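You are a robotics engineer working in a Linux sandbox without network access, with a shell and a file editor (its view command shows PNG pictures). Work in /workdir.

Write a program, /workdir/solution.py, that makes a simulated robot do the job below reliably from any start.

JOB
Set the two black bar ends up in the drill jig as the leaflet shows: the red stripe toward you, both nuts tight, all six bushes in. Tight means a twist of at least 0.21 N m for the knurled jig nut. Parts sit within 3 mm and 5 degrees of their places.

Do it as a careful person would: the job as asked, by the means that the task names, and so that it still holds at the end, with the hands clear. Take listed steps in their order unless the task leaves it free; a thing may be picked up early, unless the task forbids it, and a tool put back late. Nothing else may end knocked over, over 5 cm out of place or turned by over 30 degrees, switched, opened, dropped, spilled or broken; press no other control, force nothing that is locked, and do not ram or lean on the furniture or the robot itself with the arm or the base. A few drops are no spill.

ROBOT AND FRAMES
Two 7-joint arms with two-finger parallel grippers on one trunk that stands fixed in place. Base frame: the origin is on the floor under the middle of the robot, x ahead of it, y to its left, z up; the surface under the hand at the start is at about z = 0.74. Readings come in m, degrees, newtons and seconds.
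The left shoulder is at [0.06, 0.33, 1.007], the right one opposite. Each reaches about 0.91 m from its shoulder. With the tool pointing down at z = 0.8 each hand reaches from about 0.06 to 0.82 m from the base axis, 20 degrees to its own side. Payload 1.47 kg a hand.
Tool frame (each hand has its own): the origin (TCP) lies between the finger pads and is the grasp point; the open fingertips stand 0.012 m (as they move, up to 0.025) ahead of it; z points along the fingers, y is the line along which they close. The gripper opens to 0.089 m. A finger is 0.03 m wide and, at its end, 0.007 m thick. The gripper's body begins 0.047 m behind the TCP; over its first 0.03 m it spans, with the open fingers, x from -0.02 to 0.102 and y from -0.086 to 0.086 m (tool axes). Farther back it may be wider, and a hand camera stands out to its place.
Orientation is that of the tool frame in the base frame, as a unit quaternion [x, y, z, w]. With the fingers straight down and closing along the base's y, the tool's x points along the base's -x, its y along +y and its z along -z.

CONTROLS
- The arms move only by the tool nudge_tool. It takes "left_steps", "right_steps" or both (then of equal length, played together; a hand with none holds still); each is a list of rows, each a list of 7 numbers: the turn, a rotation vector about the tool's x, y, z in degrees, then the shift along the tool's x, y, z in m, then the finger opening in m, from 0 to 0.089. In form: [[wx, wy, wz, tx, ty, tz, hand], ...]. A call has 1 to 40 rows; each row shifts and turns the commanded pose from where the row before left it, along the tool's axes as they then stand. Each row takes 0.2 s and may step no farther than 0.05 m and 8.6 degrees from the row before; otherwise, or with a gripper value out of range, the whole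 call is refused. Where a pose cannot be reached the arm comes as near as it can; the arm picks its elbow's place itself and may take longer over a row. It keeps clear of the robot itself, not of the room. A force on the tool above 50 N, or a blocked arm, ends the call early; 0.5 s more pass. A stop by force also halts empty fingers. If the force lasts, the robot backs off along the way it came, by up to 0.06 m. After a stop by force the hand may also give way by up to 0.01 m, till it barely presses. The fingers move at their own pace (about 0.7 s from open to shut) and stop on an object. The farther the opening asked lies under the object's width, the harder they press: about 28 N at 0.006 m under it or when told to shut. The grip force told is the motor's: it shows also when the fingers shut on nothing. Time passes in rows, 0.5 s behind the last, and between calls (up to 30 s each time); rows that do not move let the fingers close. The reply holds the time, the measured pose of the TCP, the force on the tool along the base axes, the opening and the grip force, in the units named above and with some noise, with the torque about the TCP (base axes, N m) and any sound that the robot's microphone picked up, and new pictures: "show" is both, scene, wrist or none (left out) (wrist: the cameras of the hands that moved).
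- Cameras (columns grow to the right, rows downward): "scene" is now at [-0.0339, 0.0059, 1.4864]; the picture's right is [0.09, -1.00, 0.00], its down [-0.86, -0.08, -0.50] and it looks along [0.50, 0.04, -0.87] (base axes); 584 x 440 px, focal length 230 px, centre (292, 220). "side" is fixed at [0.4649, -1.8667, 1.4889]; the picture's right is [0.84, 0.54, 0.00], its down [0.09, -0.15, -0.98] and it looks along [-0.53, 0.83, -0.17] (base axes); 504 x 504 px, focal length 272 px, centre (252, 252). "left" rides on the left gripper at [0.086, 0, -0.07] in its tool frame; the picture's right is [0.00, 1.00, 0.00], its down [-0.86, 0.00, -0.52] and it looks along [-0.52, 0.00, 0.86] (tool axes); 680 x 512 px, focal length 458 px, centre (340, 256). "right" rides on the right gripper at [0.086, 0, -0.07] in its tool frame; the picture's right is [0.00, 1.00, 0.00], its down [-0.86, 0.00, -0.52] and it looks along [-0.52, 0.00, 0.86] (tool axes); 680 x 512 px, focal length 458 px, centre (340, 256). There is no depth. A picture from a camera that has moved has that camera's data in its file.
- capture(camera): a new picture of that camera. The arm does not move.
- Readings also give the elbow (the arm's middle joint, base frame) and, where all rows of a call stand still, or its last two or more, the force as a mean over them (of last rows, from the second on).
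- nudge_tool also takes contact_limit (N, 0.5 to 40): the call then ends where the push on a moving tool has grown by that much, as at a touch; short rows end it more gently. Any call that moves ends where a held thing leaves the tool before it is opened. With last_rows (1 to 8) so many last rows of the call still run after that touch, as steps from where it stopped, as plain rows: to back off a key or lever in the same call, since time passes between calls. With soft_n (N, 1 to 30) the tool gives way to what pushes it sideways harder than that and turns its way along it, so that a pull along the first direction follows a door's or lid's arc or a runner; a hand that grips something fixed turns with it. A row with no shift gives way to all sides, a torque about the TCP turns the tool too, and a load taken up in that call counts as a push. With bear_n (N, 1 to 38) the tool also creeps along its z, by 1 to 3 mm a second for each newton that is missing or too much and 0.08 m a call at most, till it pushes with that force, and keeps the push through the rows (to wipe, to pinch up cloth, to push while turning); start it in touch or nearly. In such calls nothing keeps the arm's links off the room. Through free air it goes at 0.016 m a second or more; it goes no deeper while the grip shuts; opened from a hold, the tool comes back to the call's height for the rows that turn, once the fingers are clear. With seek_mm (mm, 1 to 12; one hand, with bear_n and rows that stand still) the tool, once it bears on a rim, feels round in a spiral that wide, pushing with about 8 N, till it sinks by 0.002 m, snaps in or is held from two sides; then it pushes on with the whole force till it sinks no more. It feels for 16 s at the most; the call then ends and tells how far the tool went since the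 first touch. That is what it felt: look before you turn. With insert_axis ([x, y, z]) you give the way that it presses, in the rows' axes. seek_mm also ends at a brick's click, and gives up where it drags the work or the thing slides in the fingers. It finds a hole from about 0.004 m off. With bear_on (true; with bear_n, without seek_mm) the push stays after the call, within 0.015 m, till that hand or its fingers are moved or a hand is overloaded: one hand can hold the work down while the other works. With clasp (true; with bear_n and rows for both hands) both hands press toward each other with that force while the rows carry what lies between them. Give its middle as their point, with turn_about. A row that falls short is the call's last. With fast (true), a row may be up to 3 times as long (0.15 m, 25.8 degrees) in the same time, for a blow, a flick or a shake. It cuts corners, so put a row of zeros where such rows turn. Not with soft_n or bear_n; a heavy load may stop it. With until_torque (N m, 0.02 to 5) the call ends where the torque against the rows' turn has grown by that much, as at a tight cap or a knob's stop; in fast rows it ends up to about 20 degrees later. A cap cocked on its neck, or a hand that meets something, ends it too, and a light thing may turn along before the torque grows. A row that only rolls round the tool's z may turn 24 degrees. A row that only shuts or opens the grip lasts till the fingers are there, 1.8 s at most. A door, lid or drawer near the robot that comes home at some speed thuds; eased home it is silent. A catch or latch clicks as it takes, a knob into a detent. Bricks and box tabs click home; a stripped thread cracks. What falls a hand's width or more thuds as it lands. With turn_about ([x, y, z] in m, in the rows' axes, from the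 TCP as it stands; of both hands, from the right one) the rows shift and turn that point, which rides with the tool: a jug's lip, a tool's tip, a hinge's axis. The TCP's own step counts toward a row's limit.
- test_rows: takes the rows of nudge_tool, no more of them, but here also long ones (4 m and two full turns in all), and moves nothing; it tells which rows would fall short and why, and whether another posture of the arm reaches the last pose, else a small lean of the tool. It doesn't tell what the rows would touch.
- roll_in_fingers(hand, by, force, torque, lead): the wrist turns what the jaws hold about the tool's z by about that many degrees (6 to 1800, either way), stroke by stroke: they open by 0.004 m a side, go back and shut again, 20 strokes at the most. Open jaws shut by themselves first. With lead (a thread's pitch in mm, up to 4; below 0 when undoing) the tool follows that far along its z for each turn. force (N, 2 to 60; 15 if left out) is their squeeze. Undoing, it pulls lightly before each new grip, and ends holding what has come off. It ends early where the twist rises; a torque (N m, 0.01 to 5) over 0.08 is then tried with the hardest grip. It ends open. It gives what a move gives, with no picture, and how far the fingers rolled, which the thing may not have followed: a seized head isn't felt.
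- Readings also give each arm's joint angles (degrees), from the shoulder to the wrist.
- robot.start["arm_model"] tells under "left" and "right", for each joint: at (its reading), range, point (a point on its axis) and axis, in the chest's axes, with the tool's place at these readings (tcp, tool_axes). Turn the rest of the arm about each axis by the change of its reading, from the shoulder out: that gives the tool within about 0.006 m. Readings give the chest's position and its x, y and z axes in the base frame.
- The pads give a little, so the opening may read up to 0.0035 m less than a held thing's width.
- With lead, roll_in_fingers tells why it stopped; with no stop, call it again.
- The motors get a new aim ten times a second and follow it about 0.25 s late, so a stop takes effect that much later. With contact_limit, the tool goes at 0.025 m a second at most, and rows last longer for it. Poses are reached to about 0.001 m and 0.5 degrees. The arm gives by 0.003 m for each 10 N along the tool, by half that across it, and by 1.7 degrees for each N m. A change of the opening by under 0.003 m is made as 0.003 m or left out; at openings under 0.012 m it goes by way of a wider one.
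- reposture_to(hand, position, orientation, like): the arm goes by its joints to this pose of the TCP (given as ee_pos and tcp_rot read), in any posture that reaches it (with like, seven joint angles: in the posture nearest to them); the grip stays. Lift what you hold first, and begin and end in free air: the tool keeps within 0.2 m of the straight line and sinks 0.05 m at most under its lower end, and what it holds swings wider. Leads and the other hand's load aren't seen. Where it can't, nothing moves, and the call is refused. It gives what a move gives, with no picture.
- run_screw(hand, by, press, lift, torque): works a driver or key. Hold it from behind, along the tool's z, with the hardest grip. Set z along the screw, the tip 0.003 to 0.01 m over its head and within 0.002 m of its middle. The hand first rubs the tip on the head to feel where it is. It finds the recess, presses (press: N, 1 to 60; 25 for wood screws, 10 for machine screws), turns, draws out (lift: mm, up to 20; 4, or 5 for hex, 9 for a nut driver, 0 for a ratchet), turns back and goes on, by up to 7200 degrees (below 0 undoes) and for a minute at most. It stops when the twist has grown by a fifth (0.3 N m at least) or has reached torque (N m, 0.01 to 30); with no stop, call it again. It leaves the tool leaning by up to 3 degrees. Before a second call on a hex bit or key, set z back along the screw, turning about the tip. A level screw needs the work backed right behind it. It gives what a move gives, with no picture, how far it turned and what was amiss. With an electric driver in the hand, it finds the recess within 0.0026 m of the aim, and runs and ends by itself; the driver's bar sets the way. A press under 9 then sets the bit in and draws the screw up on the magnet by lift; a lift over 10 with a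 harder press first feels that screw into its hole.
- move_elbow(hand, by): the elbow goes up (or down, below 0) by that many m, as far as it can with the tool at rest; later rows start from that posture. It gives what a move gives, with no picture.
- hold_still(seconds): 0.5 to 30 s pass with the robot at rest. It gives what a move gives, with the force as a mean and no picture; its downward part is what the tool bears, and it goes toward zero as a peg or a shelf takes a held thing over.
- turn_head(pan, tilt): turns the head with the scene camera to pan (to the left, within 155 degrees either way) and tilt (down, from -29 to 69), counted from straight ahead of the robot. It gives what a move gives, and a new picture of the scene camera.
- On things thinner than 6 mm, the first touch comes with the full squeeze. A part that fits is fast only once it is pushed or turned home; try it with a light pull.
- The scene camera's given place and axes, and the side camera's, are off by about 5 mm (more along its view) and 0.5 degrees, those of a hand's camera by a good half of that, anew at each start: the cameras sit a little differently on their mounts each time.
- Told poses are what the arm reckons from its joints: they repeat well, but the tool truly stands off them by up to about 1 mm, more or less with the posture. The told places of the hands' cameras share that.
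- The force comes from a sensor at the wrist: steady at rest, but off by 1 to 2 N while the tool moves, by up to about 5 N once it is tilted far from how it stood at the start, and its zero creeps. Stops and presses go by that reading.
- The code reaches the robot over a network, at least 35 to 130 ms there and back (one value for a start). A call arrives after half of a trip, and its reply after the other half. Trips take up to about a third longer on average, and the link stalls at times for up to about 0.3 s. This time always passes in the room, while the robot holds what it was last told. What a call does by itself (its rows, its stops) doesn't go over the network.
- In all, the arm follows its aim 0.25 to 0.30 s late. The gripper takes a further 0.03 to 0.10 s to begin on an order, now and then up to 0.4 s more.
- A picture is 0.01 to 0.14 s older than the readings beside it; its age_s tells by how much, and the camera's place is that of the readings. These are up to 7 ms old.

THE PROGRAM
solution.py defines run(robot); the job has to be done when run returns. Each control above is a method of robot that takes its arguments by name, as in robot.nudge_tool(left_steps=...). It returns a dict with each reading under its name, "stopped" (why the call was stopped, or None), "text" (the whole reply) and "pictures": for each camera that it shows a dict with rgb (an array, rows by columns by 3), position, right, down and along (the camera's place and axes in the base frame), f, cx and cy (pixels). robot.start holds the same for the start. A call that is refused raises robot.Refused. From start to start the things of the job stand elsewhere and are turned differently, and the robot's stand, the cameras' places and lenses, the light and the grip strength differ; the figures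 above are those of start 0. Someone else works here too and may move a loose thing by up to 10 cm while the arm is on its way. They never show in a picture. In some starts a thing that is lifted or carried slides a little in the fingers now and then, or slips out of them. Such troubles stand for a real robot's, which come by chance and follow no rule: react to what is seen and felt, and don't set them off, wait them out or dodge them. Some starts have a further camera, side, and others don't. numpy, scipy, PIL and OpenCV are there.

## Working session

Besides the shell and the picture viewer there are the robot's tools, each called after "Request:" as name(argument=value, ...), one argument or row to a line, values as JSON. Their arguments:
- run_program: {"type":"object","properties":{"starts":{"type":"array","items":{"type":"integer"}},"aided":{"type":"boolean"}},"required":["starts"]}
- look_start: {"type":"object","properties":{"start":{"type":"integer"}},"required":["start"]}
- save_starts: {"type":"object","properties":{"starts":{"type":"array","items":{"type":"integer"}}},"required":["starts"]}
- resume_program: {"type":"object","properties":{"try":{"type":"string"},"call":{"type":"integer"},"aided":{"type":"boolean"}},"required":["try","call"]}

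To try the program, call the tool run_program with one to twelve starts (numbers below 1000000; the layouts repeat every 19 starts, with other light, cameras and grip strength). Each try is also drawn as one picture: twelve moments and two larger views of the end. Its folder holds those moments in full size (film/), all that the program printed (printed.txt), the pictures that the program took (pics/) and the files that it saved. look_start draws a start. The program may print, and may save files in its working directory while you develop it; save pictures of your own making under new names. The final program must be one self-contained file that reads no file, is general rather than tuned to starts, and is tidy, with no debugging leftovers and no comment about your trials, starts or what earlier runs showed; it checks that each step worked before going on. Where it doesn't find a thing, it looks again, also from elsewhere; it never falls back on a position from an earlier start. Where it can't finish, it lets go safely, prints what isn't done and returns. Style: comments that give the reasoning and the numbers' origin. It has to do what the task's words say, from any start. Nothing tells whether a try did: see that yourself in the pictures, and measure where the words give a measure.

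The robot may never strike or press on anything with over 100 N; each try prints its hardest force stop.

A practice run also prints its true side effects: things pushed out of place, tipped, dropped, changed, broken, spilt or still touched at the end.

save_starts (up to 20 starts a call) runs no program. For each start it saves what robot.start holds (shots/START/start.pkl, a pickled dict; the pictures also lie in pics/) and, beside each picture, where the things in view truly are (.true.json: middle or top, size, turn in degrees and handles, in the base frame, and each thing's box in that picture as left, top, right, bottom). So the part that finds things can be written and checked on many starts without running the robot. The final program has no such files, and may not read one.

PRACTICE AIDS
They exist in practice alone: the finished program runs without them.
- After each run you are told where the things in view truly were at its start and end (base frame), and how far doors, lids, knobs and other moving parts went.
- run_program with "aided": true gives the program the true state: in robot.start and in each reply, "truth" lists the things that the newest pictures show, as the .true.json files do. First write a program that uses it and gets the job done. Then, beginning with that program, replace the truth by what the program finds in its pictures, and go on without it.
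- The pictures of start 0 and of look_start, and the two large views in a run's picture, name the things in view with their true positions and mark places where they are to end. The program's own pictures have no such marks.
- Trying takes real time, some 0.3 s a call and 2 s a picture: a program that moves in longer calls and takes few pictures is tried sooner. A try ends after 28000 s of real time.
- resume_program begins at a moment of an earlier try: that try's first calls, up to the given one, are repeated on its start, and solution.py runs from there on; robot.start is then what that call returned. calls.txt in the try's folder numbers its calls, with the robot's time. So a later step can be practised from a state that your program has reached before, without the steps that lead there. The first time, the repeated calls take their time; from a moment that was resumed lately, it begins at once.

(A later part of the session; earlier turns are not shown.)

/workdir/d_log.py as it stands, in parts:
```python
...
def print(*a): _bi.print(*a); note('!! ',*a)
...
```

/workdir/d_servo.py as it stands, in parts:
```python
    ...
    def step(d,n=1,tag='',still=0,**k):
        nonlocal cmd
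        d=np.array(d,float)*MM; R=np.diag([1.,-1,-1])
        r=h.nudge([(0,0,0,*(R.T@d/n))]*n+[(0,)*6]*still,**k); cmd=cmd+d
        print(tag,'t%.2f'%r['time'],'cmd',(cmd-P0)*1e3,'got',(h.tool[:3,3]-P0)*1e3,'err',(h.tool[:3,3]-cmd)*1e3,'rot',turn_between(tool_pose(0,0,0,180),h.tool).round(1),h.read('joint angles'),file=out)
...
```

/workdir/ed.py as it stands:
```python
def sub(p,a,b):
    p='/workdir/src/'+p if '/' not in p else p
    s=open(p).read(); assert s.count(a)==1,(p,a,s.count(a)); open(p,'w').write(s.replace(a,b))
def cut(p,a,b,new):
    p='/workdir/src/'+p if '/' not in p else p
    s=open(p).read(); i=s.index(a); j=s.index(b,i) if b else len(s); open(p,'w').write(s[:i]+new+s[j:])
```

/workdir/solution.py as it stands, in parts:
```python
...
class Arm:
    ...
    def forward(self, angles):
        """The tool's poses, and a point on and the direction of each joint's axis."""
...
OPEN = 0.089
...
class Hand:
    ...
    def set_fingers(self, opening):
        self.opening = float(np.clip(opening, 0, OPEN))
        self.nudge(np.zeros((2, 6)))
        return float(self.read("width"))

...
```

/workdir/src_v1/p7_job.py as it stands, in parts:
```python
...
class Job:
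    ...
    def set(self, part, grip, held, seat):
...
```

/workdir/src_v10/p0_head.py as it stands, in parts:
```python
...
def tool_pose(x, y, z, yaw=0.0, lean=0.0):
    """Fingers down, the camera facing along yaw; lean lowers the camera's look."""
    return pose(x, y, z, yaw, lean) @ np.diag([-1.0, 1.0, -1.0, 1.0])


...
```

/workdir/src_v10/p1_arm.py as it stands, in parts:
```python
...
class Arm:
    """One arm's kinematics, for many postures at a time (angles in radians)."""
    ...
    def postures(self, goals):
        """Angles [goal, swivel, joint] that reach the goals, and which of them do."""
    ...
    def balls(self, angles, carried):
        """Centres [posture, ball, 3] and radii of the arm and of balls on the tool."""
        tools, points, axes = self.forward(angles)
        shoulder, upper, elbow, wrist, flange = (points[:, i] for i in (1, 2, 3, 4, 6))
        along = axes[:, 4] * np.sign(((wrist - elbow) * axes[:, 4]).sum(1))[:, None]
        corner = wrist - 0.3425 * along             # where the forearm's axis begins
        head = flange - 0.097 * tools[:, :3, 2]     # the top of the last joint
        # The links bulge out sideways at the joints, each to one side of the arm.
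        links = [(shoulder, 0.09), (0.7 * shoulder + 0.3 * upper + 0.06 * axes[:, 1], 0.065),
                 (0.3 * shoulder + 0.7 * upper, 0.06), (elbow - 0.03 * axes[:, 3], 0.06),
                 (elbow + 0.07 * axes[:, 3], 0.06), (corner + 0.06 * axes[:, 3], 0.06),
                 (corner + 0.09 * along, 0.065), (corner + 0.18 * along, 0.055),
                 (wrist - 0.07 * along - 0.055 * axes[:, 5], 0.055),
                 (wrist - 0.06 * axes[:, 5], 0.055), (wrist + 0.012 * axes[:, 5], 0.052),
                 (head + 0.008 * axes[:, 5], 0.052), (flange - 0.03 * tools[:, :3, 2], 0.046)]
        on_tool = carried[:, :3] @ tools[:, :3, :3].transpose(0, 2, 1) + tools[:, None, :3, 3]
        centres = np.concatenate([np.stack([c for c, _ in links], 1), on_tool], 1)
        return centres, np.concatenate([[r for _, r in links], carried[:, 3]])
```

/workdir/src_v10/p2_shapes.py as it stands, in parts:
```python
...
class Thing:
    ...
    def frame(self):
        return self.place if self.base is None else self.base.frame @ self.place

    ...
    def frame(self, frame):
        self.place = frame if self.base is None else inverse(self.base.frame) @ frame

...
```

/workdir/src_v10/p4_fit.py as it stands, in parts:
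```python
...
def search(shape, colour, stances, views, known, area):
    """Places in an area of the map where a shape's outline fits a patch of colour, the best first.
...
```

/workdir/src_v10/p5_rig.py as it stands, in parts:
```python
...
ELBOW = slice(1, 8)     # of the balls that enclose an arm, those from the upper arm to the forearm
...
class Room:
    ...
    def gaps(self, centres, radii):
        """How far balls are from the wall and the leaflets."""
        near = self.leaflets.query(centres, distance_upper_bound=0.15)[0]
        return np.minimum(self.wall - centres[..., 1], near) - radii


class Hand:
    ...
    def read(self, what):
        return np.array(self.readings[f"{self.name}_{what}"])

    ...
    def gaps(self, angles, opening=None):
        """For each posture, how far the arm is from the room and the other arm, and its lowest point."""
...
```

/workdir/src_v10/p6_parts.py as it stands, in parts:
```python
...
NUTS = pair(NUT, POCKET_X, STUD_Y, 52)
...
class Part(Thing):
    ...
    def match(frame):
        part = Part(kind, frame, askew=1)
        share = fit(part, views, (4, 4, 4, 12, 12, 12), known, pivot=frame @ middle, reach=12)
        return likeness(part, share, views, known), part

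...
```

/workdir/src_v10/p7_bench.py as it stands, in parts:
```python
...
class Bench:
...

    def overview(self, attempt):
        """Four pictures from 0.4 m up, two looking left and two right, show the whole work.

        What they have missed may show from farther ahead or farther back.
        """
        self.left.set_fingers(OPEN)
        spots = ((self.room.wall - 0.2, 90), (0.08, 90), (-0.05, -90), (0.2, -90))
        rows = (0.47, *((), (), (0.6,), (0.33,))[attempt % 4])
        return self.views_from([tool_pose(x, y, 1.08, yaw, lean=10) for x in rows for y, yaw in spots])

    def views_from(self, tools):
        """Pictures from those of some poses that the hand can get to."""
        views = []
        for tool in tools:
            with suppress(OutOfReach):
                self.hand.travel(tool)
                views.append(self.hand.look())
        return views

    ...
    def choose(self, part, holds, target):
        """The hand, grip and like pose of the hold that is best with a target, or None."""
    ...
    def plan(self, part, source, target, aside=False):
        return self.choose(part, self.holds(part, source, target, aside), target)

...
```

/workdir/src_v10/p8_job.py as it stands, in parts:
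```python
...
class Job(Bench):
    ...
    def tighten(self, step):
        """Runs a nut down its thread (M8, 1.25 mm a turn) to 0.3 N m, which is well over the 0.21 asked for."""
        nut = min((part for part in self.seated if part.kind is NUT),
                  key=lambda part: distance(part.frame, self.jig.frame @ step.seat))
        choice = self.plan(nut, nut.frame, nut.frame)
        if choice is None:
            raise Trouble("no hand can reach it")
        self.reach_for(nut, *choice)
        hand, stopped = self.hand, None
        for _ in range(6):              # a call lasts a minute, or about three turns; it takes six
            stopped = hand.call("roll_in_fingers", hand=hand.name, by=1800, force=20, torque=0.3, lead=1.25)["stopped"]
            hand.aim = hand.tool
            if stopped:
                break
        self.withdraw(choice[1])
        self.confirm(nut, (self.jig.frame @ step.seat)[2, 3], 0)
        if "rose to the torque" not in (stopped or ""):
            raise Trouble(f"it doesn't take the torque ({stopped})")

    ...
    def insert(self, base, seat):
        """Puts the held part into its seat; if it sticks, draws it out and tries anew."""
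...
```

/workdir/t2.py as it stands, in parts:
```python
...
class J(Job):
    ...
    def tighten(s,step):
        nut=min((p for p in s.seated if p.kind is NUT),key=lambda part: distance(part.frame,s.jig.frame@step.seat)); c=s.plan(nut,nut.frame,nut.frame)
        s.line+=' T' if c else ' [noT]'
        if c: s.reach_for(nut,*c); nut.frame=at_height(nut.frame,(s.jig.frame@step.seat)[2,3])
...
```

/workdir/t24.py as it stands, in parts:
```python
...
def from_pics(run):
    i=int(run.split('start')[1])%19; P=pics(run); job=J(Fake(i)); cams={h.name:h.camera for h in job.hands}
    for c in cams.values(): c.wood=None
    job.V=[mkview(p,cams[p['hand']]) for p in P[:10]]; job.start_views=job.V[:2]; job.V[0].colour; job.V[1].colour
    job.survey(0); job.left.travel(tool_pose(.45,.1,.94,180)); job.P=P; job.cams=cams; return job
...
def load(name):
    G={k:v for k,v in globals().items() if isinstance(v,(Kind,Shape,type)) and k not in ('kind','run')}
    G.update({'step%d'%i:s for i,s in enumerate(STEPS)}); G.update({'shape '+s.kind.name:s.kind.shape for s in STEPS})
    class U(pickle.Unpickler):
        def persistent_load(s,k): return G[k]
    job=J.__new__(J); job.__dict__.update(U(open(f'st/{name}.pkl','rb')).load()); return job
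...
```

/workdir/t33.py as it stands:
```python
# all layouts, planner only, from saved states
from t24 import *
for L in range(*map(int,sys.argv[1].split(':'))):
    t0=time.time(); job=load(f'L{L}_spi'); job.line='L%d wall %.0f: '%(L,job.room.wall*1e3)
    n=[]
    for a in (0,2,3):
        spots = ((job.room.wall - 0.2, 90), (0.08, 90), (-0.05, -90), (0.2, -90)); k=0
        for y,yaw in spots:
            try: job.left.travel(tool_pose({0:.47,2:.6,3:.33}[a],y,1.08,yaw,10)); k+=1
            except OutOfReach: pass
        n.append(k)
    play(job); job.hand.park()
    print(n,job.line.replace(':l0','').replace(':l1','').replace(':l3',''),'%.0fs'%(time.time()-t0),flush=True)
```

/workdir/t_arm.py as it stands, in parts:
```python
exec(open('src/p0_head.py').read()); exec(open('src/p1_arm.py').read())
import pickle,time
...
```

```bash
cd /workdir && python3 - <<'E'
import glob,re
for f in sorted(glob.glob('runs/*/log.txt')):
    L=open(f).read().split('\n'); out=[]; q=[0]*7; fresh=True; q3=None
    for l in L:
        m=re.search(r' q \[([^\]]*)\]',l)
        if m: q=[int(float(x)) for x in m.group(1).split()]
        m=re.match(r'\s+c\d+ (\w) (\w+) .* q3 (-?\d+)',l)
        if m and m.group(2)=='roll_':
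            if fresh: out.append(' | %s q7=%d q3=%s:'%(m.group(1),q[6],q3)); fresh=False
            out.append(' '+m.group(3))
        elif m: q3=m.group(3); fresh=True
    if out: print(f[5:-8],''.join(out))
E
```

```text
008_start4  | l q7=0 q3=3: 13 11 11 11 11 11 11 11 | l q7=0 q3=-0: 28 43 25
010_start3  | l q7=0 q3=3: 25 26 15 | l q7=0 q3=-0: 47 47 15
010_start5  | l q7=0 q3=10: 22 23 12 | l q7=0 q3=1: 49 50 32
014_start19  | l q7=0 q3=2: 14 15 8 | l q7=0 q3=1: 45 45 16
014_start22  | l q7=0 q3=3: 26 26 16 | l q7=0 q3=1: 74 53 28
014_start24  | l q7=0 q3=10: 22 23 12 | l q7=0 q3=-1: 45 48 34
014_start25  | l q7=0 q3=-19: 26 39 14 | r q7=0 q3=2: -27 -102 -34
014_start26  | r q7=0 q3=0: -16 -15 15 | r q7=0 q3=2: -6 -6 14
014_start27  | l q7=0 q3=-0: 44 42 23 | l q7=0 q3=-0: 38 42 11
014_start28  | l q7=0 q3=-2: 21 25 5 | l q7=0 q3=1: 42 44 33
016_start34  | r q7=0 q3=-0: -16 -17 5 | r q7=0 q3=0: -22 -21 16 | r q7=0 q3=1: -2
016_start36  | l q7=0 q3=-3: 20 24 10 | l q7=0 q3=2: 41 44 19 | l q7=0 q3=1: 1
016_start41  | l q7=0 q3=0: 20 24 12 | l q7=0 q3=2: 44 45 10 | l q7=0 q3=3: 4
016_start42  | l q7=0 q3=-7: 12 15 9 | l q7=0 q3=1: 36 50 35 | l q7=0 q3=10: 11
016_start43  | l q7=0 q3=-15: 16 22 11 | l q7=0 q3=2: 49 50 18 | l q7=0 q3=-19: -18
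016_start44  | r q7=0 q3=0: -16 -17 4 | r q7=0 q3=0: -24 -28 -1 | r q7=0 q3=1: 0
016_start45  | r q7=0 q3=0: -15 -15 11 | r q7=0 q3=2: -57 -54 -21 | r q7=0 q3=1: -4
017_start20  | l q7=0 q3=-6: 12 15 12 | l q7=0 q3=1: 32 44 22 | l q7=0 q3=14: 14 | l q7=0 q3=-5: -5
017_start22  | l q7=0 q3=-0: 65 48 31 | l q7=0 q3=2: 35 45 20 | l q7=0 q3=2: 2
017_start24  | l q7=0 q3=-8: 16 21 11 | l q7=0 q3=0: 46 48 35 | l q7=0 q3=-14: -13
017_start25  | l q7=0 q3=-53: 27 49 17 | l q7=0 q3=1: 39 41 31 | l q7=0 q3=-15: -14
017_start26  | r q7=0 q3=0: -15 -15 10 | r q7=0 q3=1: -57 -20 12 | r q7=0 q3=2: -0
017_start28  | l q7=0 q3=-3: 20 25 6 | l q7=0 q3=1: 44 46 29 | l q7=0 q3=0: 1
018_start46  | l q7=0 q3=0: 53 55 35 | l q7=0 q3=1: 32 40 13 | l q7=0 q3=0: 2
018_start47  | l q7=0 q3=-1: 22 25 5 | l q7=0 q3=1: 44 46 29 | l q7=0 q3=2: 3
018_start48  | l q7=0 q3=-6: 21 25 5 | l q7=0 q3=1: 44 46 30 | l q7=0 q3=2: 3
018_start49  | l q7=0 q3=-16: 30 38 11 | l q7=0 q3=2: 38 41 22 | l q7=0 q3=-15: -14
018_start50  | l q7=0 q3=-7: 18 20 8 | l q7=0 q3=1: 33 44 18 | l q7=0 q3=2: 3
018_start51  | l q7=0 q3=-33: 16 27 16 | l q7=0 q3=2: 43 46 35 | l q7=0 q3=-15: -13
018_start52  | l q7=0 q3=-5: 5 8 7 | l q7=0 q3=2: 27 33 16 | l q7=0 q3=7: 7
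018_start53  | r q7=0 q3=0: -16 -17 12 | r q7=0 q3=2: -27 -72 -10 | r q7=0 q3=0: -1
018_start54  | r q7=0 q3=0: -15 -16 4 | r q7=0 q3=-0: -24 -26 11 | r q7=0 q3=1: -1
018_start55  | l q7=0 q3=1: 23 25 8 | l q7=0 q3=2: 42 45 34 | l q7=0 q3=0: 1
018_start56  | l q7=0 q3=-6: 25 26 17 | l q7=0 q3=2: 41 44 17 | l q7=0 q3=1: 2
018_start57  | l q7=0 q3=-6: 11 15 7 | l q7=0 q3=2: 38 54 27 | l q7=0 q3=9: 9
020_start58  | r q7=0 q3=0: -15 -15 8 | r q7=0 q3=1: -41 -40 1 | r q7=0 q3=2: 2
020_start62  | l q7=0 q3=-16: 16 21 11 | l q7=0 q3=1: 45 48 34 | l q7=0 q3=-10: -9
020_start69  | l q7=0 q3=1: 17 19 6 | l q7=0 q3=2: 39 42 32 | l q7=0 q3=3: 3
024_start49  | l q7=0 q3=-19: 33 39 22 | l q7=0 q3=2: 36 41 13 | l q7=0 q3=-16: -16
024_start53  | r q7=0 q3=0: -14 -17 5 | r q7=0 q3=2: -22 -21 15 | r q7=0 q3=1: 7
024_start58  | l q7=0 q3=-6: 12 14 12 | l q7=0 q3=3: 32 44 23 | l q7=0 q3=14: 14
024_start62  | l q7=0 q3=-20: 15 21 9 | l q7=0 q3=0: 46 48 28 | l q7=0 q3=-17: -16
024_start69  | l q7=0 q3=-7: 19 20 29 | l q7=0 q3=1: 53 53 38 | l q7=0 q3=3: 3
027_start87  | l q7=-44 q3=-17: 27 39 13 | l q7=-25 q3=2: 39 40 13 | l q7=1 q3=-16: -14
```

```bash
cd /workdir && export OPENBLAS_NUM_THREADS=1 && ls st | tr '\n' ' '; cat > t51.py <<'E'
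from t24 import *
seen=set()
for L in range(19):
    job=load(f'L{L}_spi'); key=tuple((job.jig.frame[:2,3]*20).round())+(round(job.room.wall*50),)
    if key in seen: continue
    seen.add(key)
    for st in NUTS:
        T=job.jig.frame@st.seat; tool=tool_pose(T[0,3],T[1,3],.848,270)
        Arm.SWIVELS=np.radians([0,20,40,50,60,70,80,90,100])
        a,g=job.left.arm.postures([tool]); c,r=job.left.balls(a[0],.04); gl=job.room.gaps(c,r)[:,ELBOW].min(1)
        a2,g2=job.right.arm.postures([tool]); c,r=job.right.balls(a2[0],.04); gr=job.room.gaps(c,r)[:,:13].min(1)
        print(L,(T[:2,3]*1e3).round(),'wall %.0f'%(job.room.wall*1e3),'left',np.where(g[0],gl*1e3,999).round().astype(int),'| right elbow %.0f'%np.degrees(a2[0,0,3]),g2[0,0],np.where(g2[0],gr*1e3,999).round().astype(int).min())
E
python3 t51.py
```

```text
58.pkl 62a.pkl 62b.pkl 69.pkl L0_bar.pkl L0_bri.pkl L0_lar.pkl L0_mid.pkl L0_nut.pkl L0_sad.pkl L0_sle.pkl L0_sma.pkl L0_spi.pkl L0_was.pkl L10_bar.pkl L10_bri.pkl L10_lar.pkl L10_mid.pkl L10_nut.pkl L10_sad.pkl L10_sle.pkl L10_sma.pkl L10_spi.pkl L10_was.pkl L11_bar.pkl L11_bri.pkl L11_lar.pkl L11_mid.pkl L11_nut.pkl L11_sad.pkl L11_sle.pkl L11_sma.pkl L11_spi.pkl L11_was.pkl L12_bar.pkl L12_bri.pkl L12_lar.pkl L12_mid.pkl L12_nut.pkl L12_sad.pkl L12_sle.pkl L12_sma.pkl L12_spi.pkl L12_was.pkl L13_bar.pkl L13_bri.pkl L13_lar.pkl L13_mid.pkl L13_nut.pkl L13_sad.pkl L13_sle.pkl L13_sma.pkl L13_spi.pkl L13_was.pkl L14_bar.pkl L14_bri.pkl L14_lar.pkl L14_mid.pkl L14_nut.pkl L14_sad.pkl L14_sle.pkl L14_sma.pkl L14_spi.pkl L14_was.pkl L15_bar.pkl L15_bri.pkl L15_lar.pkl L15_mid.pkl L15_nut.pkl L15_sad.pkl L15_sle.pkl L15_sma.pkl L15_spi.pkl L15_was.pkl L16_bar.pkl L16_bri.pkl L16_lar.pkl L16_mid.pkl L16_nut.pkl L16_sad.pkl L16_sle.pkl L16_sma.pkl L16_spi.pkl L16_was.pkl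 L17_bar.pkl L17_bri.pkl L17_lar.pkl L17_mid.pkl L17_nut.pkl L17_sad.pkl L17_sle.pkl L17_sma.pkl L17_spi.pkl L17_was.pkl L18_bar.pkl L18_bri.pkl L18_lar.pkl L18_mid.pkl L18_nut.pkl L18_sad.pkl L18_sle.pkl L18_sma.pkl L18_spi.pkl L18_was.pkl L1_bar.pkl L1_bri.pkl L1_lar.pkl L1_mid.pkl L1_nut.pkl L1_sad.pkl L1_sle.pkl L1_sma.pkl L1_spi.pkl L1_was.pkl L2_bar.pkl L2_bri.pkl L2_lar.pkl L2_mid.pkl L2_nut.pkl L2_sad.pkl L2_sle.pkl L2_sma.pkl L2_spi.pkl L2_was.pkl L3_bar.pkl L3_bri.pkl L3_lar.pkl L3_mid.pkl L3_nut.pkl L3_sad.pkl L3_sle.pkl L3_sma.pkl L3_spi.pkl L3_was.pkl L4_bar.pkl L4_bri.pkl L4_lar.pkl L4_mid.pkl L4_nut.pkl L4_sad.pkl L4_sle.pkl L4_sma.pkl L4_spi.pkl L4_was.pkl L5_bar.pkl L5_bri.pkl L5_lar.pkl L5_mid.pkl L5_nut.pkl L5_sad.pkl L5_sle.pkl L5_sma.pkl L5_spi.pkl L5_was.pkl L6_bar.pkl L6_bri.pkl L6_lar.pkl L6_mid.pkl L6_nut.pkl L6_sad.pkl L6_sle.pkl L6_sma.pkl L6_spi.pkl L6_was.pkl L7_bar.pkl L7_bri.pkl L7_lar.pkl L7_mid.pkl L7_nut.pkl L7_sad.pkl L7_sle.pkl L7_sma.pkl L7_spi.pkl L7_was.pkl L8_bar.pkl L8_bri.pkl L8_lar.pkl L8_mid.pkl L8_nut.pkl L8_sad.pkl L8_sle.pkl L8_sma.pkl L8_spi.pkl L8_was.pkl L9_bar.pkl L9_bri.pkl L9_lar.pkl L9_mid.pkl L9_nut.pkl L9_sad.pkl L9_sle.pkl L9_sma.pkl L9_spi.pkl L9_was.pkl 0 [472. 192.] wall 549 left [ 99  94  95  95  86  70  27 999 177] | right elbow 70 True 298
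0 [472.  28.] wall 549 left [120 104  93  88  83  76  55  42 209] | right elbow 108 True 461
1 [473. 192.] wall 551 left [101  96  97  96  87  70  27 999 180] | right elbow 70 True 300
1 [473.  28.] wall 551 left [122 107  95  90  85  78  58  44 212] | right elbow 108 True 463
2 [572. 242.] wall 601 left [151 138 105  84  51  12 -26 -47 291] | right elbow 32 False 999
2 [572.  78.] wall 601 left [169 153 140 134 119  94  77  74 292] | right elbow 74 True 463
3 [523. 191.] wall 551 left [104  95  83  66  44  11 -40 -78 221] | right elbow 52 True 300
3 [522.  27.] wall 551 left [125 108  95  89  82  76  59  54 230] | right elbow 98 True 456
5 [472. 141.] wall 499 left [ 54  45  43  43  31   6 -40 163 140] | right elbow 85 True 298
5 [472. -23.] wall 499 left [ 80  62  48  41  35  28  22  18 166] | right elbow 116 True 427
6 [572. 142.] wall 499 left [ 59  45  33  13 -13 -45 -71 -81 188] | right elbow 53 True 298
6 [572. -22.] wall 499 left [ 84  65  50  43  37  32  28  27 195] | right elbow 94 True 412
12 [523. 242.] wall 599 left [148 142 122 107  86  51  -7 999 268] | right elbow 33 False 999
12 [522.  78.] wall 599 left [165 150 140 135 121  97  68  56 274] | right elbow 88 True 461
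13 [523. 143.] wall 501 left [ 59  47  41  26   3 -27 -69 -95 173] | right elbow 71 True 298
13 [523. -21.] wall 501 left [ 83  65  50  43  37  31  26  23 184] | right elbow 105 True 413
14 [473. 242.] wall 601 left [148 146 148 146 141 133 110 999 203] | right elbow 46 True 301
14 [472.  78.] wall 601 left [164 151 143 141 137 109  77  49 254] | right elbow 99 True 463
18 [521. 192.] wall 549 left [101  93  81  65  43  11 -42 -81 218] | right elbow 53 True 297
18 [522.  28.] wall 549 left [123 106  93  87  80  73  56  51 228] | right elbow 98 True 454
```

```bash
cd /workdir && cat > e_show.py <<'E'
def run(robot):
    print(robot.start['text'][:900])
    r=robot.nudge_tool(left_steps=[[0,0,0,0,0,0,robot.start['left_width']]],show='both')
    print(r['left_joint angles'],r['left_force'])
E
cp e_show.py solution.py
```

```text
(no output)
```

Request:
resume_program(
  try="038_start122",
  call=655,
)

```text
start 122: the program ran to its end; ended at 1628 s after 1 calls; force stops 0; side effects: none; picture: runs/040_start122/film.png
truly, at the start (base frame, m): jig bridge plate middle [0.43, 0.196, 0.746], turned -97.0 degrees; jig spigot middle [0.355, 0.292, 0.77], turned -91.0 degrees; jig saddle middle [0.461, 0.367, 0.754], turned -132.0 degrees; black bar end middle [0.508, 0.486, 0.763], turned -143.0 degrees; jig sleeve middle [0.549, 0.389, 0.757], turned -42.0 degrees; thick washer middle [0.356, 0.347, 0.772], turned -91.0 degrees; large drill bush middle [0.352, 0.162, 0.762], turned -91.0 degrees; middle drill bush middle [0.353, 0.202, 0.762], turned -91.0 degrees; small drill bush middle [0.354, 0.242, 0.762], turned -91.0 degrees; jig spigot middle [0.349, -0.008, 0.77], turned -91.0 degrees; jig saddle middle [0.655, 0.006, 0.754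], turned -140.0 degrees; black bar end middle [0.54, -0.094, 0.763], turned -15.0 degrees; jig sleeve middle [0.415, -0.025, 0.757], turned -100.0 degrees; large drill bush middle [0.352, 0.122, 0.762], turned -91.0 degrees; middle drill bush middle [0.351, 0.082, 0.762], turned -91.0 degrees; small drill bush middle [0.35, 0.042, 0.762], turned -91.0 degrees
truly, at the end (base frame, m): jig bridge plate middle [0.572, 0.16, 0.801], turned -90.0 degrees; jig spigot middle [0.52, 0.195, 0.768], turned -121.0 degrees; jig saddle middle [0.572, 0.195, 0.766], turned -90.0 degrees; black bar end middle [0.576, 0.195, 0.794], turned 0.0 degrees; jig sleeve middle [0.572, 0.242, 0.777], turned 12.0 degrees; thick washer middle [0.572, 0.243, 0.809], turned -105.0 degrees; large drill bush middle [0.566, 0.328, 0.748], turned -30.0 degrees; middle drill bush middle [0.572, 0.195, 0.807], turned -45.0 degrees; small drill bush middle [0.59, 0.195, 0.807], turned -135.0 degrees; jig spigot middle [0.52, 0.125, 0.768], turned -59.0 degrees; jig saddle middle [0.572, 0.126, 0.766], turned -90.0 degrees; black bar end middle [0.576, 0.126, 0.794], turned 0.0 degrees; jig sleeve middle [0.572, 0.078, 0.777], turned -63.0 degrees; thick washer middle [0.572, 0.078, 0.809], turned -75.0 degrees; large drill bush middle [0.554, 0.195, 0.807], turned -135.0 degrees; middle drill bush middle [0.572, 0.126, 0.807], turned -45.0 degrees
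time: 1626.7
left_ee_pos: [0.5773, 0.339, 0.9135]
left_tcp_rot: [-0.421, 0.739, -0.26, -0.457]
left_force: [0.2, -0.9, -0.6]
left_ft_torque: [-0.06, 0.04, -0.1]
left_width: 0.0229
left_gripper_force: 0.1
left_joint angles: [-11.1, 53.7, -15.7, 60.5, 48.9, 121.2, -143.4]
left_elbow: [0.318, 0.3948, 1.14]
right_ee_pos: [0.3003, -0.4201, 1.1495]
right_tcp_rot: [-0.502, 0.865, -0.002, -0.002]
right_force: [-0.6, 0.2, 0.3]
right_ft_torque: [-0.01, -0.09, -0.02]
right_width: 0.0889
right_gripper_force: 0.1
right_joint angles: [-23.2, -39.5, 1.7, 120.5, 0.8, 98.9, 98.0]
right_elbow: [-0.073, -0.2712, 1.2661]
the left forearm leant on something, up to 27 N
chest position: [-0.0001, -0.0002, 1.007]
chest axes: [[1.0, 0.0, 0.0001], [0.0, 1.0, 0.0002], [-0.0001, -0.0002, 1.0]]
stops so far: 1
stopped (left hand): the arm was blocked; the commanded pose is now the measured one
[-11.2, 53.9, -15.6, 60.1, 49.0, 121.2, -143.3] [0.2, -0.9, -0.6]
```

```bash
cd /workdir && cp final_v10.py solution.py; export OPENBLAS_NUM_THREADS=1 && cat > t52.py <<'E'
from t24 import *
job=from_pics('038_start122')
q=np.radians([[-11.1, 53.7, -15.7, 60.5, 48.9, 121.2, -143.4]])
T=job.left.arm.forward(q)[0][0]; print(T)
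c,r=job.left.balls(q,.023); g=job.room.gaps(c,r)[0]
for i in range(len(r)): print(i,(c[0,i]*1e3).round(),r[i],round(g[i]*1e3))
D=job.room.leaflets.data; F=D[D[:,2]<.742]; print((F[::8,:2]*1e3).round().astype(int).tolist(),(F[-1]*1e3).round(),job.room.wall)
for f in glob.glob('shots/8/pics/*.true.json'):
    for t in json.load(open(f)):
        if 'leaflet' in str(t): print(t)
E
python3 t52.py; ls runs/040_start122/pics
```

```text
[[-0.2267 -0.8607 -0.4559  0.5772]
 [-0.3847  0.5092 -0.7699  0.3396]
 [ 0.8948  0.0009 -0.4465  0.913 ]
 [ 0.      0.      0.      1.    ]]
0 [  60.  330. 1007.] 0.09 181
1 [ 118.  402. 1059.] 0.065 134
2 [ 222.  362. 1128.] 0.06 179
3 [ 329.  368. 1133.] 0.06 173
4 [ 294.  459. 1155.] 0.06 82
5 [ 332.  446. 1222.] 0.06 95
6 [ 427.  427. 1175.] 0.065 109
7 [ 502.  464. 1140.] 0.055 82
8 [ 609.  466. 1134.] 0.055 80
9 [ 670.  491. 1110.] 0.055 55
10 [ 630.  537. 1071.] 0.052 12
11 [ 685.  535. 1019.] 0.052 14
12 [659. 478. 993.] 0.046 77
13 [632. 433. 920.] 0.028 109
14 [ 591.  363. 1025.] 0.024 214
15 [559. 339. 908.] 0.017 245
16 [565. 392. 932.] 0.025 184
17 [592. 409. 947.] 0.036 156
18 [624. 442. 969.] 0.043 116
19 [586. 323. 908.] 0.017 261
20 [629. 354. 932.] 0.025 118
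21 [630. 386. 946.] 0.036 110
22 [644. 430. 969.] 0.043 99
[[782, -296], [754, -264], [754, -232], [738, -2], [736, 30], [734, 62], [732, 94], [730, 126], [726, 158], [724, 190], [722, 222], [720, 254], [718, 286], [716, 318], [712, 350], [710, 382], [740, 414]] [896. 442. 740.] 0.601000000000001
717_left.json
717_left.png
717_scene.json
717_scene.png
```

View /workdir/runs/040_start122/film.png

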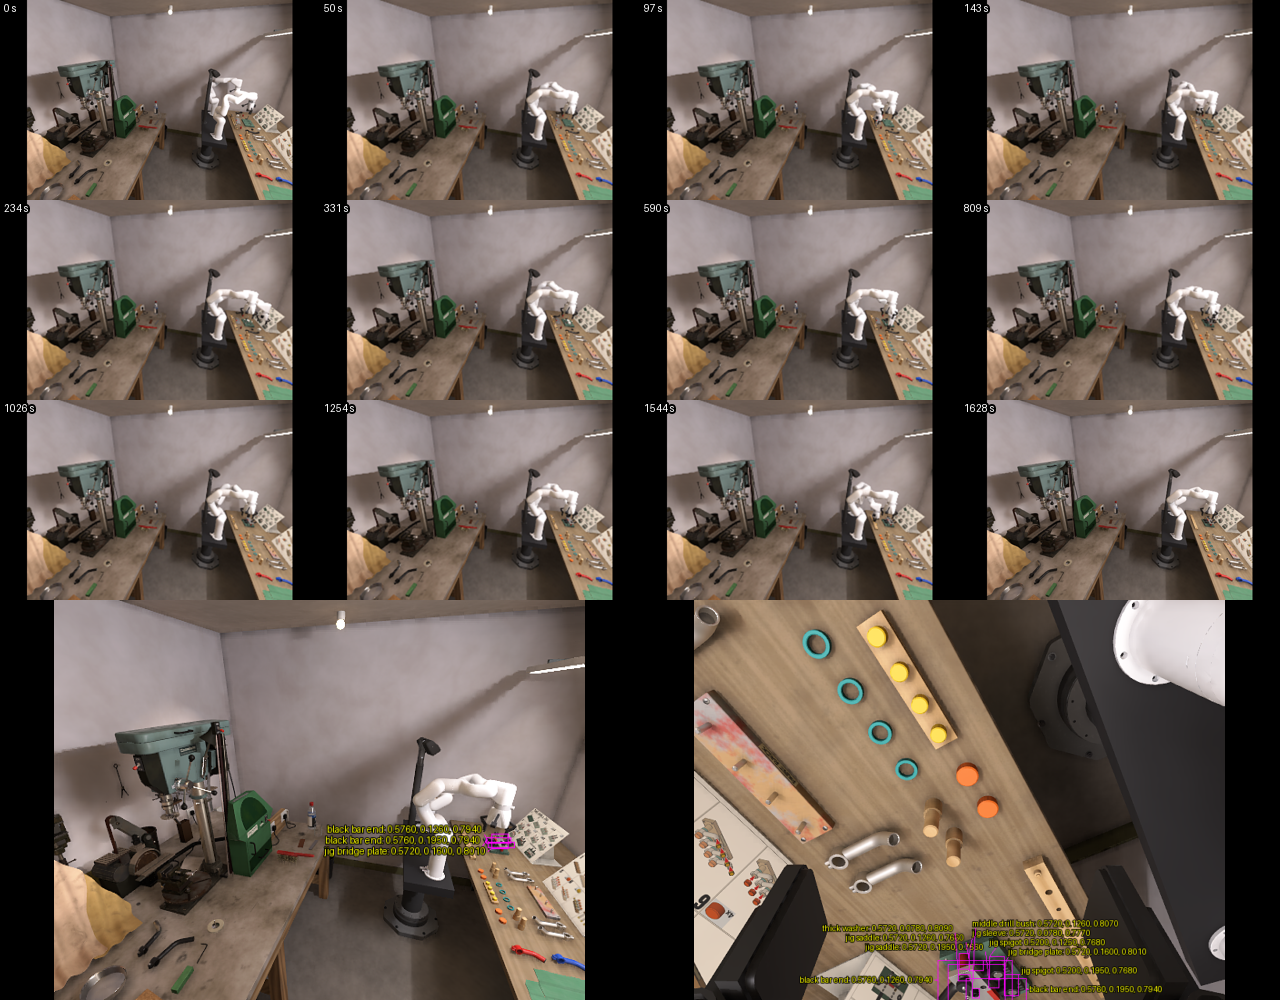

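```bash
cd /workdir && cat > e_show.py <<'E'
import numpy as np
from scipy.spatial.transform import Rotation
def run(robot):
    r=robot.start
    for i in range(14):
        R=Rotation.from_quat(r['left_tcp_rot']).as_matrix(); d=R.T@[0,.0015,0]
        r=robot.nudge_tool(left_steps=[[0,0,0,*map(float,d),.023]])
        t=[l for l in r['text'].split('\n') if 'forearm' in l or 'touch' in l]
        print(r['left_ee_pos'],r['left_joint angles'],r['left_force'],t,r['stopped'])
        if t or r['stopped']: break
E
cp e_show.py solution.py
```

```text
(no output)
```

Request:
resume_program(
  try="038_start122",
  call=655,
)

```text
start 122: the program ran to its end; ended at 1628 s after 1 calls; force stops 0; side effects: none; picture: runs/041_start122/film.png
truly, at the start (base frame, m): jig bridge plate middle [0.43, 0.196, 0.746], turned -97.0 degrees; jig spigot middle [0.355, 0.292, 0.77], turned -91.0 degrees; jig saddle middle [0.461, 0.367, 0.754], turned -132.0 degrees; black bar end middle [0.508, 0.486, 0.763], turned -143.0 degrees; jig sleeve middle [0.549, 0.389, 0.757], turned -42.0 degrees; thick washer middle [0.356, 0.347, 0.772], turned -91.0 degrees; large drill bush middle [0.352, 0.162, 0.762], turned -91.0 degrees; middle drill bush middle [0.353, 0.202, 0.762], turned -91.0 degrees; small drill bush middle [0.354, 0.242, 0.762], turned -91.0 degrees; jig spigot middle [0.349, -0.008, 0.77], turned -91.0 degrees; jig saddle middle [0.655, 0.006, 0.754], turned -140.0 degrees; black bar end middle [0.54, -0.094, 0.763], turned -15.0 degrees; jig sleeve middle [0.415, -0.025, 0.757], turned -100.0 degrees; large drill bush middle [0.352, 0.122, 0.762], turned -91.0 degrees; middle drill bush middle [0.351, 0.082, 0.762], turned -91.0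 degrees; small drill bush middle [0.35, 0.042, 0.762], turned -91.0 degrees
truly, at the end (base frame, m): jig bridge plate middle [0.572, 0.16, 0.801], turned -90.0 degrees; jig spigot middle [0.52, 0.195, 0.768], turned -121.0 degrees; jig saddle middle [0.572, 0.195, 0.766], turned -90.0 degrees; black bar end middle [0.576, 0.195, 0.794], turned 0.0 degrees; large drill bush middle [0.566, 0.328, 0.748], turned -30.0 degrees; middle drill bush middle [0.572, 0.195, 0.807], turned -45.0 degrees; small drill bush middle [0.59, 0.195, 0.807], turned -135.0 degrees; jig spigot middle [0.52, 0.125, 0.768], turned -59.0 degrees; jig saddle middle [0.572, 0.126, 0.766], turned -90.0 degrees; black bar end middle [0.576, 0.126, 0.794], turned 0.0 degrees; jig sleeve middle [0.572, 0.078, 0.777], turned -63.0 degrees; thick washer middle [0.572, 0.078, 0.809], turned -75.0 degrees; large drill bush middle [0.554, 0.195, 0.807], turned -135.0 degrees; middle drill bush middle [0.572, 0.126, 0.807], turned -45.0 degrees; small drill bush middle [0.59, 0.125, 0.807], turned -55.0 degrees; knurled jig nut middle [0.572, 0.242, 0.82], turned 83.0 degrees
[0.5775, 0.3389, 0.9132] [-11.2, 53.9, -15.5, 60.2, 48.9, 121.3, -143.4] [0.3, -0.6, -0.6] ['the left forearm leant on something, up to 15 N'] None
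```

```bash
cd /workdir && cp final_v10.py solution.py; export OPENBLAS_NUM_THREADS=1 && python3 - <<'E'
from ed import *
cut('p7_bench.py','''    def overview(self, attempt):''','''    def views_from(''','''    def overview(self, attempt):
        """Pictures from 0.4 m up: two look left, two right, and one at the front corner that a finger hides in those.

        What they have missed may show from farther ahead or farther back.
        """
        self.left.set_fingers(OPEN)
        row = ((self.room.wall - 0.2, 90), (0.08, 90), (-0.05, -90), (0.2, -90))
        spots = [(x, y, yaw) for x in (0.47, *((), (), (0.6,), (0.33,))[attempt % 4]) for y, yaw in row]
        spots.insert(3, (0.33, -0.1, -90))
        return self.views_from([tool_pose(x, y, 1.08, yaw, lean=10) for x, y, yaw in spots])

''')
sub('p1_arm.py','''(flange - 0.03 * tools[:, :3, 2], 0.046)]
''','''(flange - 0.03 * tools[:, :3, 2], 0.046),
                 (wrist, 0.075), (head - 0.02 * tools[:, :3, 2], 0.06)]     # the rims of the wrist's two drums
''')
sub('p8_job.py','''        choice = self.plan(nut, nut.frame, nut.frame)
        if choice is None:
''','''        # A rolling arm swings its elbow far out, and over the left nut that brings the left one to the wall.
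        holds = self.holds(nut, nut.frame, nut.frame)
        roomy = [hold for hold in holds if hold[1] is self.right or step.seat[1, 3] < 0]
        choice = self.choose(nut, roomy or holds, nut.frame)
        if choice is None:
''')
sub('/workdir/t2.py',"; c=s.plan(nut,nut.frame,nut.frame)","; H=s.holds(nut,nut.frame,nut.frame); c=s.choose(nut,[h for h in H if h[1] is s.right or step.seat[1,3]<0] or H,nut.frame)")
sub('/workdir/t2.py',"s.line+=' T' if c","s.line+=' T'+c[0].name[0] if c")
E
awk 'length>120' src/*.py; cat t26.py t29.py; (timeout 550 python3 t33.py 0:10 > o1.txt 2>&1 &); timeout 550 python3 t33.py 10:19 > o2.txt 2>&1; sleep 30; cat o1.txt o2.txt
```

```text
# Monte Carlo of the planner: case n -> a moved or dropped part
from t24 import *
KINDS=(SPIGOT,SADDLE,BAR,SLEEVE,PLATE,WASHER,NUT,SMALL,MIDDLE,LARGE)
def case(n):
    rng=np.random.default_rng(n); moved=n%3==0
    kind=rng.choice([SADDLE,BAR,BAR,SLEEVE,PLATE,PLATE,NUT]) if moved else rng.choice(KINDS); L=rng.integers(19)
    job=load(f'L{L}_{kind.name[:3]}'); job.line=''
    if kind is BAR: job.clear_the_way()
    if kind is not PLATE and rng.random()<.5: job.bring(job.todo[0]); del job.todo[0]
    part=max((p for p in job.parts if p.kind is kind),key=lambda p:p.frame[1,3]); F0=part.frame
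    O=job.obstacles(part,job.jig.frame,1); O=O[O[:,2]<BENCH+.035]
    pts=cKDTree(O[:,:2]); solids=[t for t in job.known if t is not part]; mid=kind.shape.skin.mean(0)
    seat=((job.plate if kind in BUSHES else job.jig).frame@job.todo[0].seat)[:3,3]
    for _ in range(5000):
        if moved:
            rest=kind.rests[rng.integers(1,3)] if kind is BAR and rng.random()<.4 else kind.rests[0]
            a=rng.uniform(0,6.3); c=apply(F0,mid)+rng.uniform(.04,.1)*np.r_[np.cos(a),np.sin(a),0]; yaw=yaw_of(F0)+rng.uniform(-15,15); least=.008
        else:
            rest=kind.rests[0] if kind in (PLATE,WASHER) else kind.rests[min(1,len(kind.rests)-1)] if rng.random()<.4 else kind.rests[rng.integers(min(4,len(kind.rests)))]
            if kind is BAR and rest[1]>100: rest=kind.rests[2]
            c=apply(F0,mid); c=c+(seat-c)*rng.uniform(0,1)**2+rng.normal(size=3)*(.02 if kind in (PLATE,BAR,SADDLE) else .045); yaw=yaw_of(F0)+rng.normal()*25 if kind is PLATE else rng.uniform(0,360); least=.001
        F=pose(yaw=yaw)@kind.stances(rest,BENCH,360)[0]; F=shifted(F,(c-apply(F,mid))*(1,1,0)); sk=apply(F,kind.shape.skin)
        ij=((sk-MAP[0,0])[:,:2]/CELL).round().astype(int)
        if (ij>=0).all() and (ij<job.room.area.shape).all() and job.room.area[ij[:,0],ij[:,1]].all() and pts.query(sk[:,:2])[0].min()>least and min(t.outside(sk[::5]).min() for t in solids)>0: break
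    else: return None
    if not moved and kind.repeats<=90 and not upright(F) and abs(F[2,2])<.5 and rng.random()<.4:   # rolls on till it meets something
        way=np.cross(F[:3,2],UP)*rng.choice([-1,1]); way=unit(way)
        for s in range(1,80):
            if pts.query((sk+way*s*MM)[:,:2])[0].min()<.001: F=shifted(F,way*(s-1)*MM); break
    part.base=None; part.frame=F
    for o in job.parts:
        if o.kind is kind and o is not part: o.kind=Kind('x',o.shape,'metal',360,[],0)
    job.line=''; job.about='%d L%d %s %s %s (%d,%d) gap %.0f'%(n,L,'moved' if moved else 'fell',kind.name,rest,*(part.skin.mean(0)[:2]*1e3),pts.query(part.skin[:,:2])[0].min()*1e3)
    return job,part
def trial(n):
    if isinstance(n,str):
        job=load(n[1:]); job.line=''; job.about=n; kind=job.todo[0].kind; part=max((p for p in job.parts if p.kind is kind),key=lambda p:p.frame[1,3]); c=job,part
    else: c=case(n)
    if not c: return
    job,part=c; t0=time.time(); errs=[]
    for attempt in range(1,5):
        try:
            job.whim=max(attempt-2,0)
            if job.hand.part: job.hand.let_go(None)
            job.bring(job.todo[0]); res='ok'; break
        except Trouble as e:
            errs.append(str(e)[-24:]); res='FAIL'
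            if 'no hand' in str(e): break
    print(job.about,res,job.line,errs or '','%.0fs'%(time.time()-t0),flush=True)
if __name__=='__main__':
    a=sys.argv[1:]
    for n in (range(*map(int,a[0].split(':'))) if ':' in a[0] else [x if x[0]=='s' else int(x) for x in a]): trial(n)
# bar ends lying on their side anywhere
from t26 import *
import t26
def case2(n):
    rng=np.random.default_rng(n); L=n%19; job=load(f'L{L}_bar'); job.line=''; job.clear_the_way(); job.line=''
    if rng.random()<.5: job.bring(job.todo[0]); del job.todo[0]
    part=max((p for p in job.parts if p.kind is BAR),key=lambda p:p.frame[1,3]); F0=part.frame; mid=BAR.shape.skin.mean(0)
    O=job.obstacles(part,job.jig.frame,1); pts=cKDTree(O[O[:,2]<BENCH+.035][:,:2])
    for _ in range(5000):
        rest=BAR.rests[rng.integers(1,3)]; a=rng.uniform(0,6.3); c=apply(F0,mid)+rng.uniform(0,.12)*np.r_[np.cos(a),np.sin(a),0]
        F=pose(yaw=rng.uniform(0,360))@BAR.stances(rest,BENCH,360)[0]; F=shifted(F,(c-apply(F,mid))*(1,1,0)); sk=apply(F,BAR.shape.skin)
        ij=((sk-MAP[0,0])[:,:2]/CELL).round().astype(int)
        if (ij>=0).all() and (ij<job.room.area.shape).all() and job.room.area[ij[:,0],ij[:,1]].all() and pts.query(sk[:,:2])[0].min()>.002: break
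    part.frame=F
    for o in job.parts:
        if o.kind is BAR and o is not part: o.kind=Kind('x',o.shape,'metal',360,[],0)
    job.line=''; job.about='%d L%d %s (%d,%d) yaw %d gap %.0f'%(n,L,rest,*(part.skin.mean(0)[:2]*1e3),yaw_of(F),pts.query(part.skin[:,:2])[0].min()*1e3)
    return job,part
t26.case=case2
if __name__=='__main__':
    a=sys.argv[1:]
    for n in (range(*map(int,a[0].split(':'))) if ':' in a[0] else map(int,a)): trial(n)
[4, 3, 4] L0 wall 549:  spi spi sad sad bri>(500,460) bar:l2 bar:l2 sle sle bri:l6 was:r0 was:r0 nut nut Tr Tr Tr sma:r5 sma:r5 mid:r3 mid:r3 lar:r3 lar:r3 28s
[4, 3, 4] L1 wall 551:  spi spi sad sad bar:l2 bar:l2 sle sle bri1 was was nut nut Tr Tr Tr sma:r0 sma:r5 mid:r3 mid:r3 lar:r3 lar:r3 26s
[4, 3, 4] L2 wall 601:  spi spi sad sad bar:l2 bar:l2 sle sle bri:l6 was was nut nut Tl Tl Tl sma sma:l4 mid mid lar lar 25s
[4, 3, 4] L3 wall 551:  spi spi sad sad bar:l2 bar:l2 sle sle bri:l6 was was nut nut Tr Tr Tr sma:r5 sma:r5 mid:r3 mid:r3 lar:r3 lar:r3 26s
[4, 3, 4] L4 wall 551:  spi spi sad sad sle>(580,220) bar:l2 bar:l2 sle sle bri:l9 was:r0 was:r0 nut nut Tr Tr Tr sma:r5 sma:r5 mid:r3 mid:r3 lar:r3 lar:r3 28s
[4, 3, 4] L5 wall 499:  spi:r0 spi:r0 sad:r0 sad:r0 bar:l2 bar:l2 sle sle bri:l9 was:r0 was:r0 nut nut Tr Tr Tr sma:r5 sma:r5 mid:r3 mid:r3 lar:r3 lar:r3 26s
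[4, 3, 4] L6 wall 499:  spi spi sad sad nut>(600,240) bar bar:l2 sle sle bri1 was was nut nut:r0 Tr Tr Tr sma:r4 sma:r4 mid:r3 mid:r3 lar:r3 lar:r3 29s
[4, 3, 4] L7 wall 501:  spi:r0 spi:r0 sad sad bar:l2 bar:l2 sle sle bri was:r0 was:r0 nut:r0 nut:r0 Tr Tr Tr sma:r1 sma:r0 mid:r3 mid:r3 lar:r3 lar:r3 28s
[4, 3, 4] L8 wall 601:  spi spi sad sad bar:l2 bar:l2 sle sle bri was was nut nut Tl Tl Tl sma sma mid mid lar lar 26s
[4, 3, 4] L9 wall 551:  spi spi sad sad bar:l2 bar sle sle bri:l8 was was nut nut Tr Tr Tr sma:r5 sma:r5 mid:r3 mid:r3 lar:r3 lar:r3 25s
[4, 3, 4] L10 wall 555:  spi spi sad sad bar:l2 bar:l2 sle sle bri:l6 was was nut nut Tr Tr Tr sma:r5 sma:r5 mid:r3 mid:r3 lar:r3 lar:r3 31s
[4, 3, 4] L11 wall 501:  spi spi sad sad bar:l2 bar:r0 sle sle bri:l6 was was nut nut Tr Tr Tr sma:r4 sma:r4 mid:r3 mid:r3 lar:r3 lar:r3 27s
[4, 3, 4] L12 wall 599:  spi spi sad sad sle>(500,320) bar:l2 bar:l2 sle sle bri:l7 was was nut nut Tl Tl Tl sma:l2 sma mid mid lar lar 29s
[4, 3, 4] L13 wall 501:  spi spi sad sad nut>(640,160) bar:l2 bar:l2 sle sle:r0 bri:r4 was:r0 was:r0 nut nut Tr Tr Tr sma:r4 sma:r4 mid:r3 mid:r3 lar:r3 lar:r3 27s
[4, 3, 4] L14 wall 601:  spi:r0 spi:r0 sad sad nut>(340,20) bar:l2 bar:l2 sle sle bri1 was:r1>(320,160) was was nut nut Tl Tl Tl sma:l5 sma:l5 mid mid lar lar 31s
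[4, 3, 4] L15 wall 503:  spi spi sad sad nut>(560,240) bar:l2 bar:l2 sle sle bri:l4 was was nut nut:r0 Tr Tr Tr sma:r5 sma:r4 mid:r3 mid:r3 lar:r3 lar:r3 27s
[4, 3, 4] L16 wall 501:  spi spi sad sad bar:l2 bar:l2 sle sle bri:l2 was was nut nut:r0 Tr Tr Tr sma:r4 sma:r4 mid:r3 mid:r3 lar:r3 lar:r3 25s
[4, 3, 4] L17 wall 551:  spi spi sad sad>(440,300) sad nut>(620,-39) bar:l2 bar:l2 sle sle bri:l7 was was nut nut Tr Tr Tr sma:r5 sma:r5 mid:r3 mid:r3 lar:r3 lar:r3 30s
[4, 3, 4] L18 wall 549:  spi spi sad sad nut>(540,280) bar:l2 bar:l2 sle sle bri:l7 was was nut nut Tr Tr Tr sma:r5 sma:r5 mid:r3 mid:r3 lar:r3 lar:r3 28s
```

```bash
cd /workdir && export OPENBLAS_NUM_THREADS=1; (SRC=src_v10 timeout 550 python3 t33.py 0:10 > o3.txt 2>&1 &); SRC=src_v10 timeout 550 python3 t33.py 10:19 > o4.txt 2>&1; sleep 30; diff <(cat o1.txt o2.txt | sed 's/ [0-9]*s$//') <(cat o3.txt o4.txt| sed 's/ [0-9]*s$//'); python3 t22.py 038_start128 | tr ' ' '\n' | sed -n 55,80p | tr '\n' ' '
```

```text
306r(241,337,887) 308r(242,338,808) 317r(319,160,786) 328l(320,160,856) 330l(319,160,778) 340l(471,242,866) 347l(471,242,860) 352l(243,-72,882) 355l(242,-70,808) 363l(471,79,862) 370l(470,79,857) 376l(255,477,861) 378l(256,476,789) 386l(470,242,872) 393l(471,243,872) 398l(339,21,861) 400l(339,21,789) 408l(472,77,872) 418l(472,77,874) 423l(471,242,940) 425l(471,242,868) 435l(471,242,869) 441l(471,78,939) 443l(470,79,867) 453l(472,78,871) 458l(472,242,933) 
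```

```bash
cd /workdir && export OPENBLAS_NUM_THREADS=1; wc -l mc1.txt mc_bar.txt; grep -c FAIL mc1.txt mc_bar.txt; (python3 t26.py 0:100 > o1.txt 2>&1; python3 t29.py 0:15 > o3.txt 2>&1) & (python3 t26.py 100:200 > o2.txt 2>&1; python3 t29.py 15:30 > o4.txt 2>&1); wait; cat o1.txt o2.txt | wc -l; grep -h FAIL o1.txt o2.txt; echo; cat o3.txt o4.txt | wc -l;  grep -h FAIL o3.txt o4.txt
```

```text
  400 mc1.txt
  114 mc_bar.txt
  514 total
mc1.txt:4
mc_bar.txt:1
Still running in the background as job /tmp/bash_jobs.1000/d2b6f7ce11d5 (pid 8947).
```

```bash
cd /workdir && cat /tmp/bash_jobs.1000/d2b6f7ce11d5/stdout; grep FAIL mc1.txt; tail -2 o3.txt o4.txt
```

```text
  400 mc1.txt
  114 mc_bar.txt
  514 total
mc1.txt:4
mc_bar.txt:1
200

30
275 L17 fell bar end (3.6, 85.7) (560,336) gap 29 FAIL  bar:lL6>(580,320 side) bar:lL60>(580,340) bar:lL60>(580,340) bar:lL60>(580,340) bar:lL60>(580,340) ['the left arm finds no clear way to [0.45', 'the left arm finds no clear way to [0.45', 'the left arm finds no clear way to [0.45', 'the left arm finds no clear way to [0.45'] 41s
333 L17 moved bar end (3.6, 85.7) (488,299) gap 16 FAIL  bar:lL6>(580,320 side) bar:lL60>(580,340) bar:lL60>(580,340) bar:lL60>(580,340) bar:lL60>(580,340) ['the left arm finds no clear way to [0.45', 'the left arm finds no clear way to [0.45', 'the left arm finds no clear way to [0.45', 'the left arm finds no clear way to [0.45'] 36s
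342 L11 moved bridge plate (0, 0) (397,24) gap 13 FAIL  ['no hand can take the bridge plate'] 5s
369 L15 moved bridge plate (0, 0) (402,50) gap 9 FAIL  ['no hand can take the bridge plate'] 5s
tail: option used in invalid context -- 2
```

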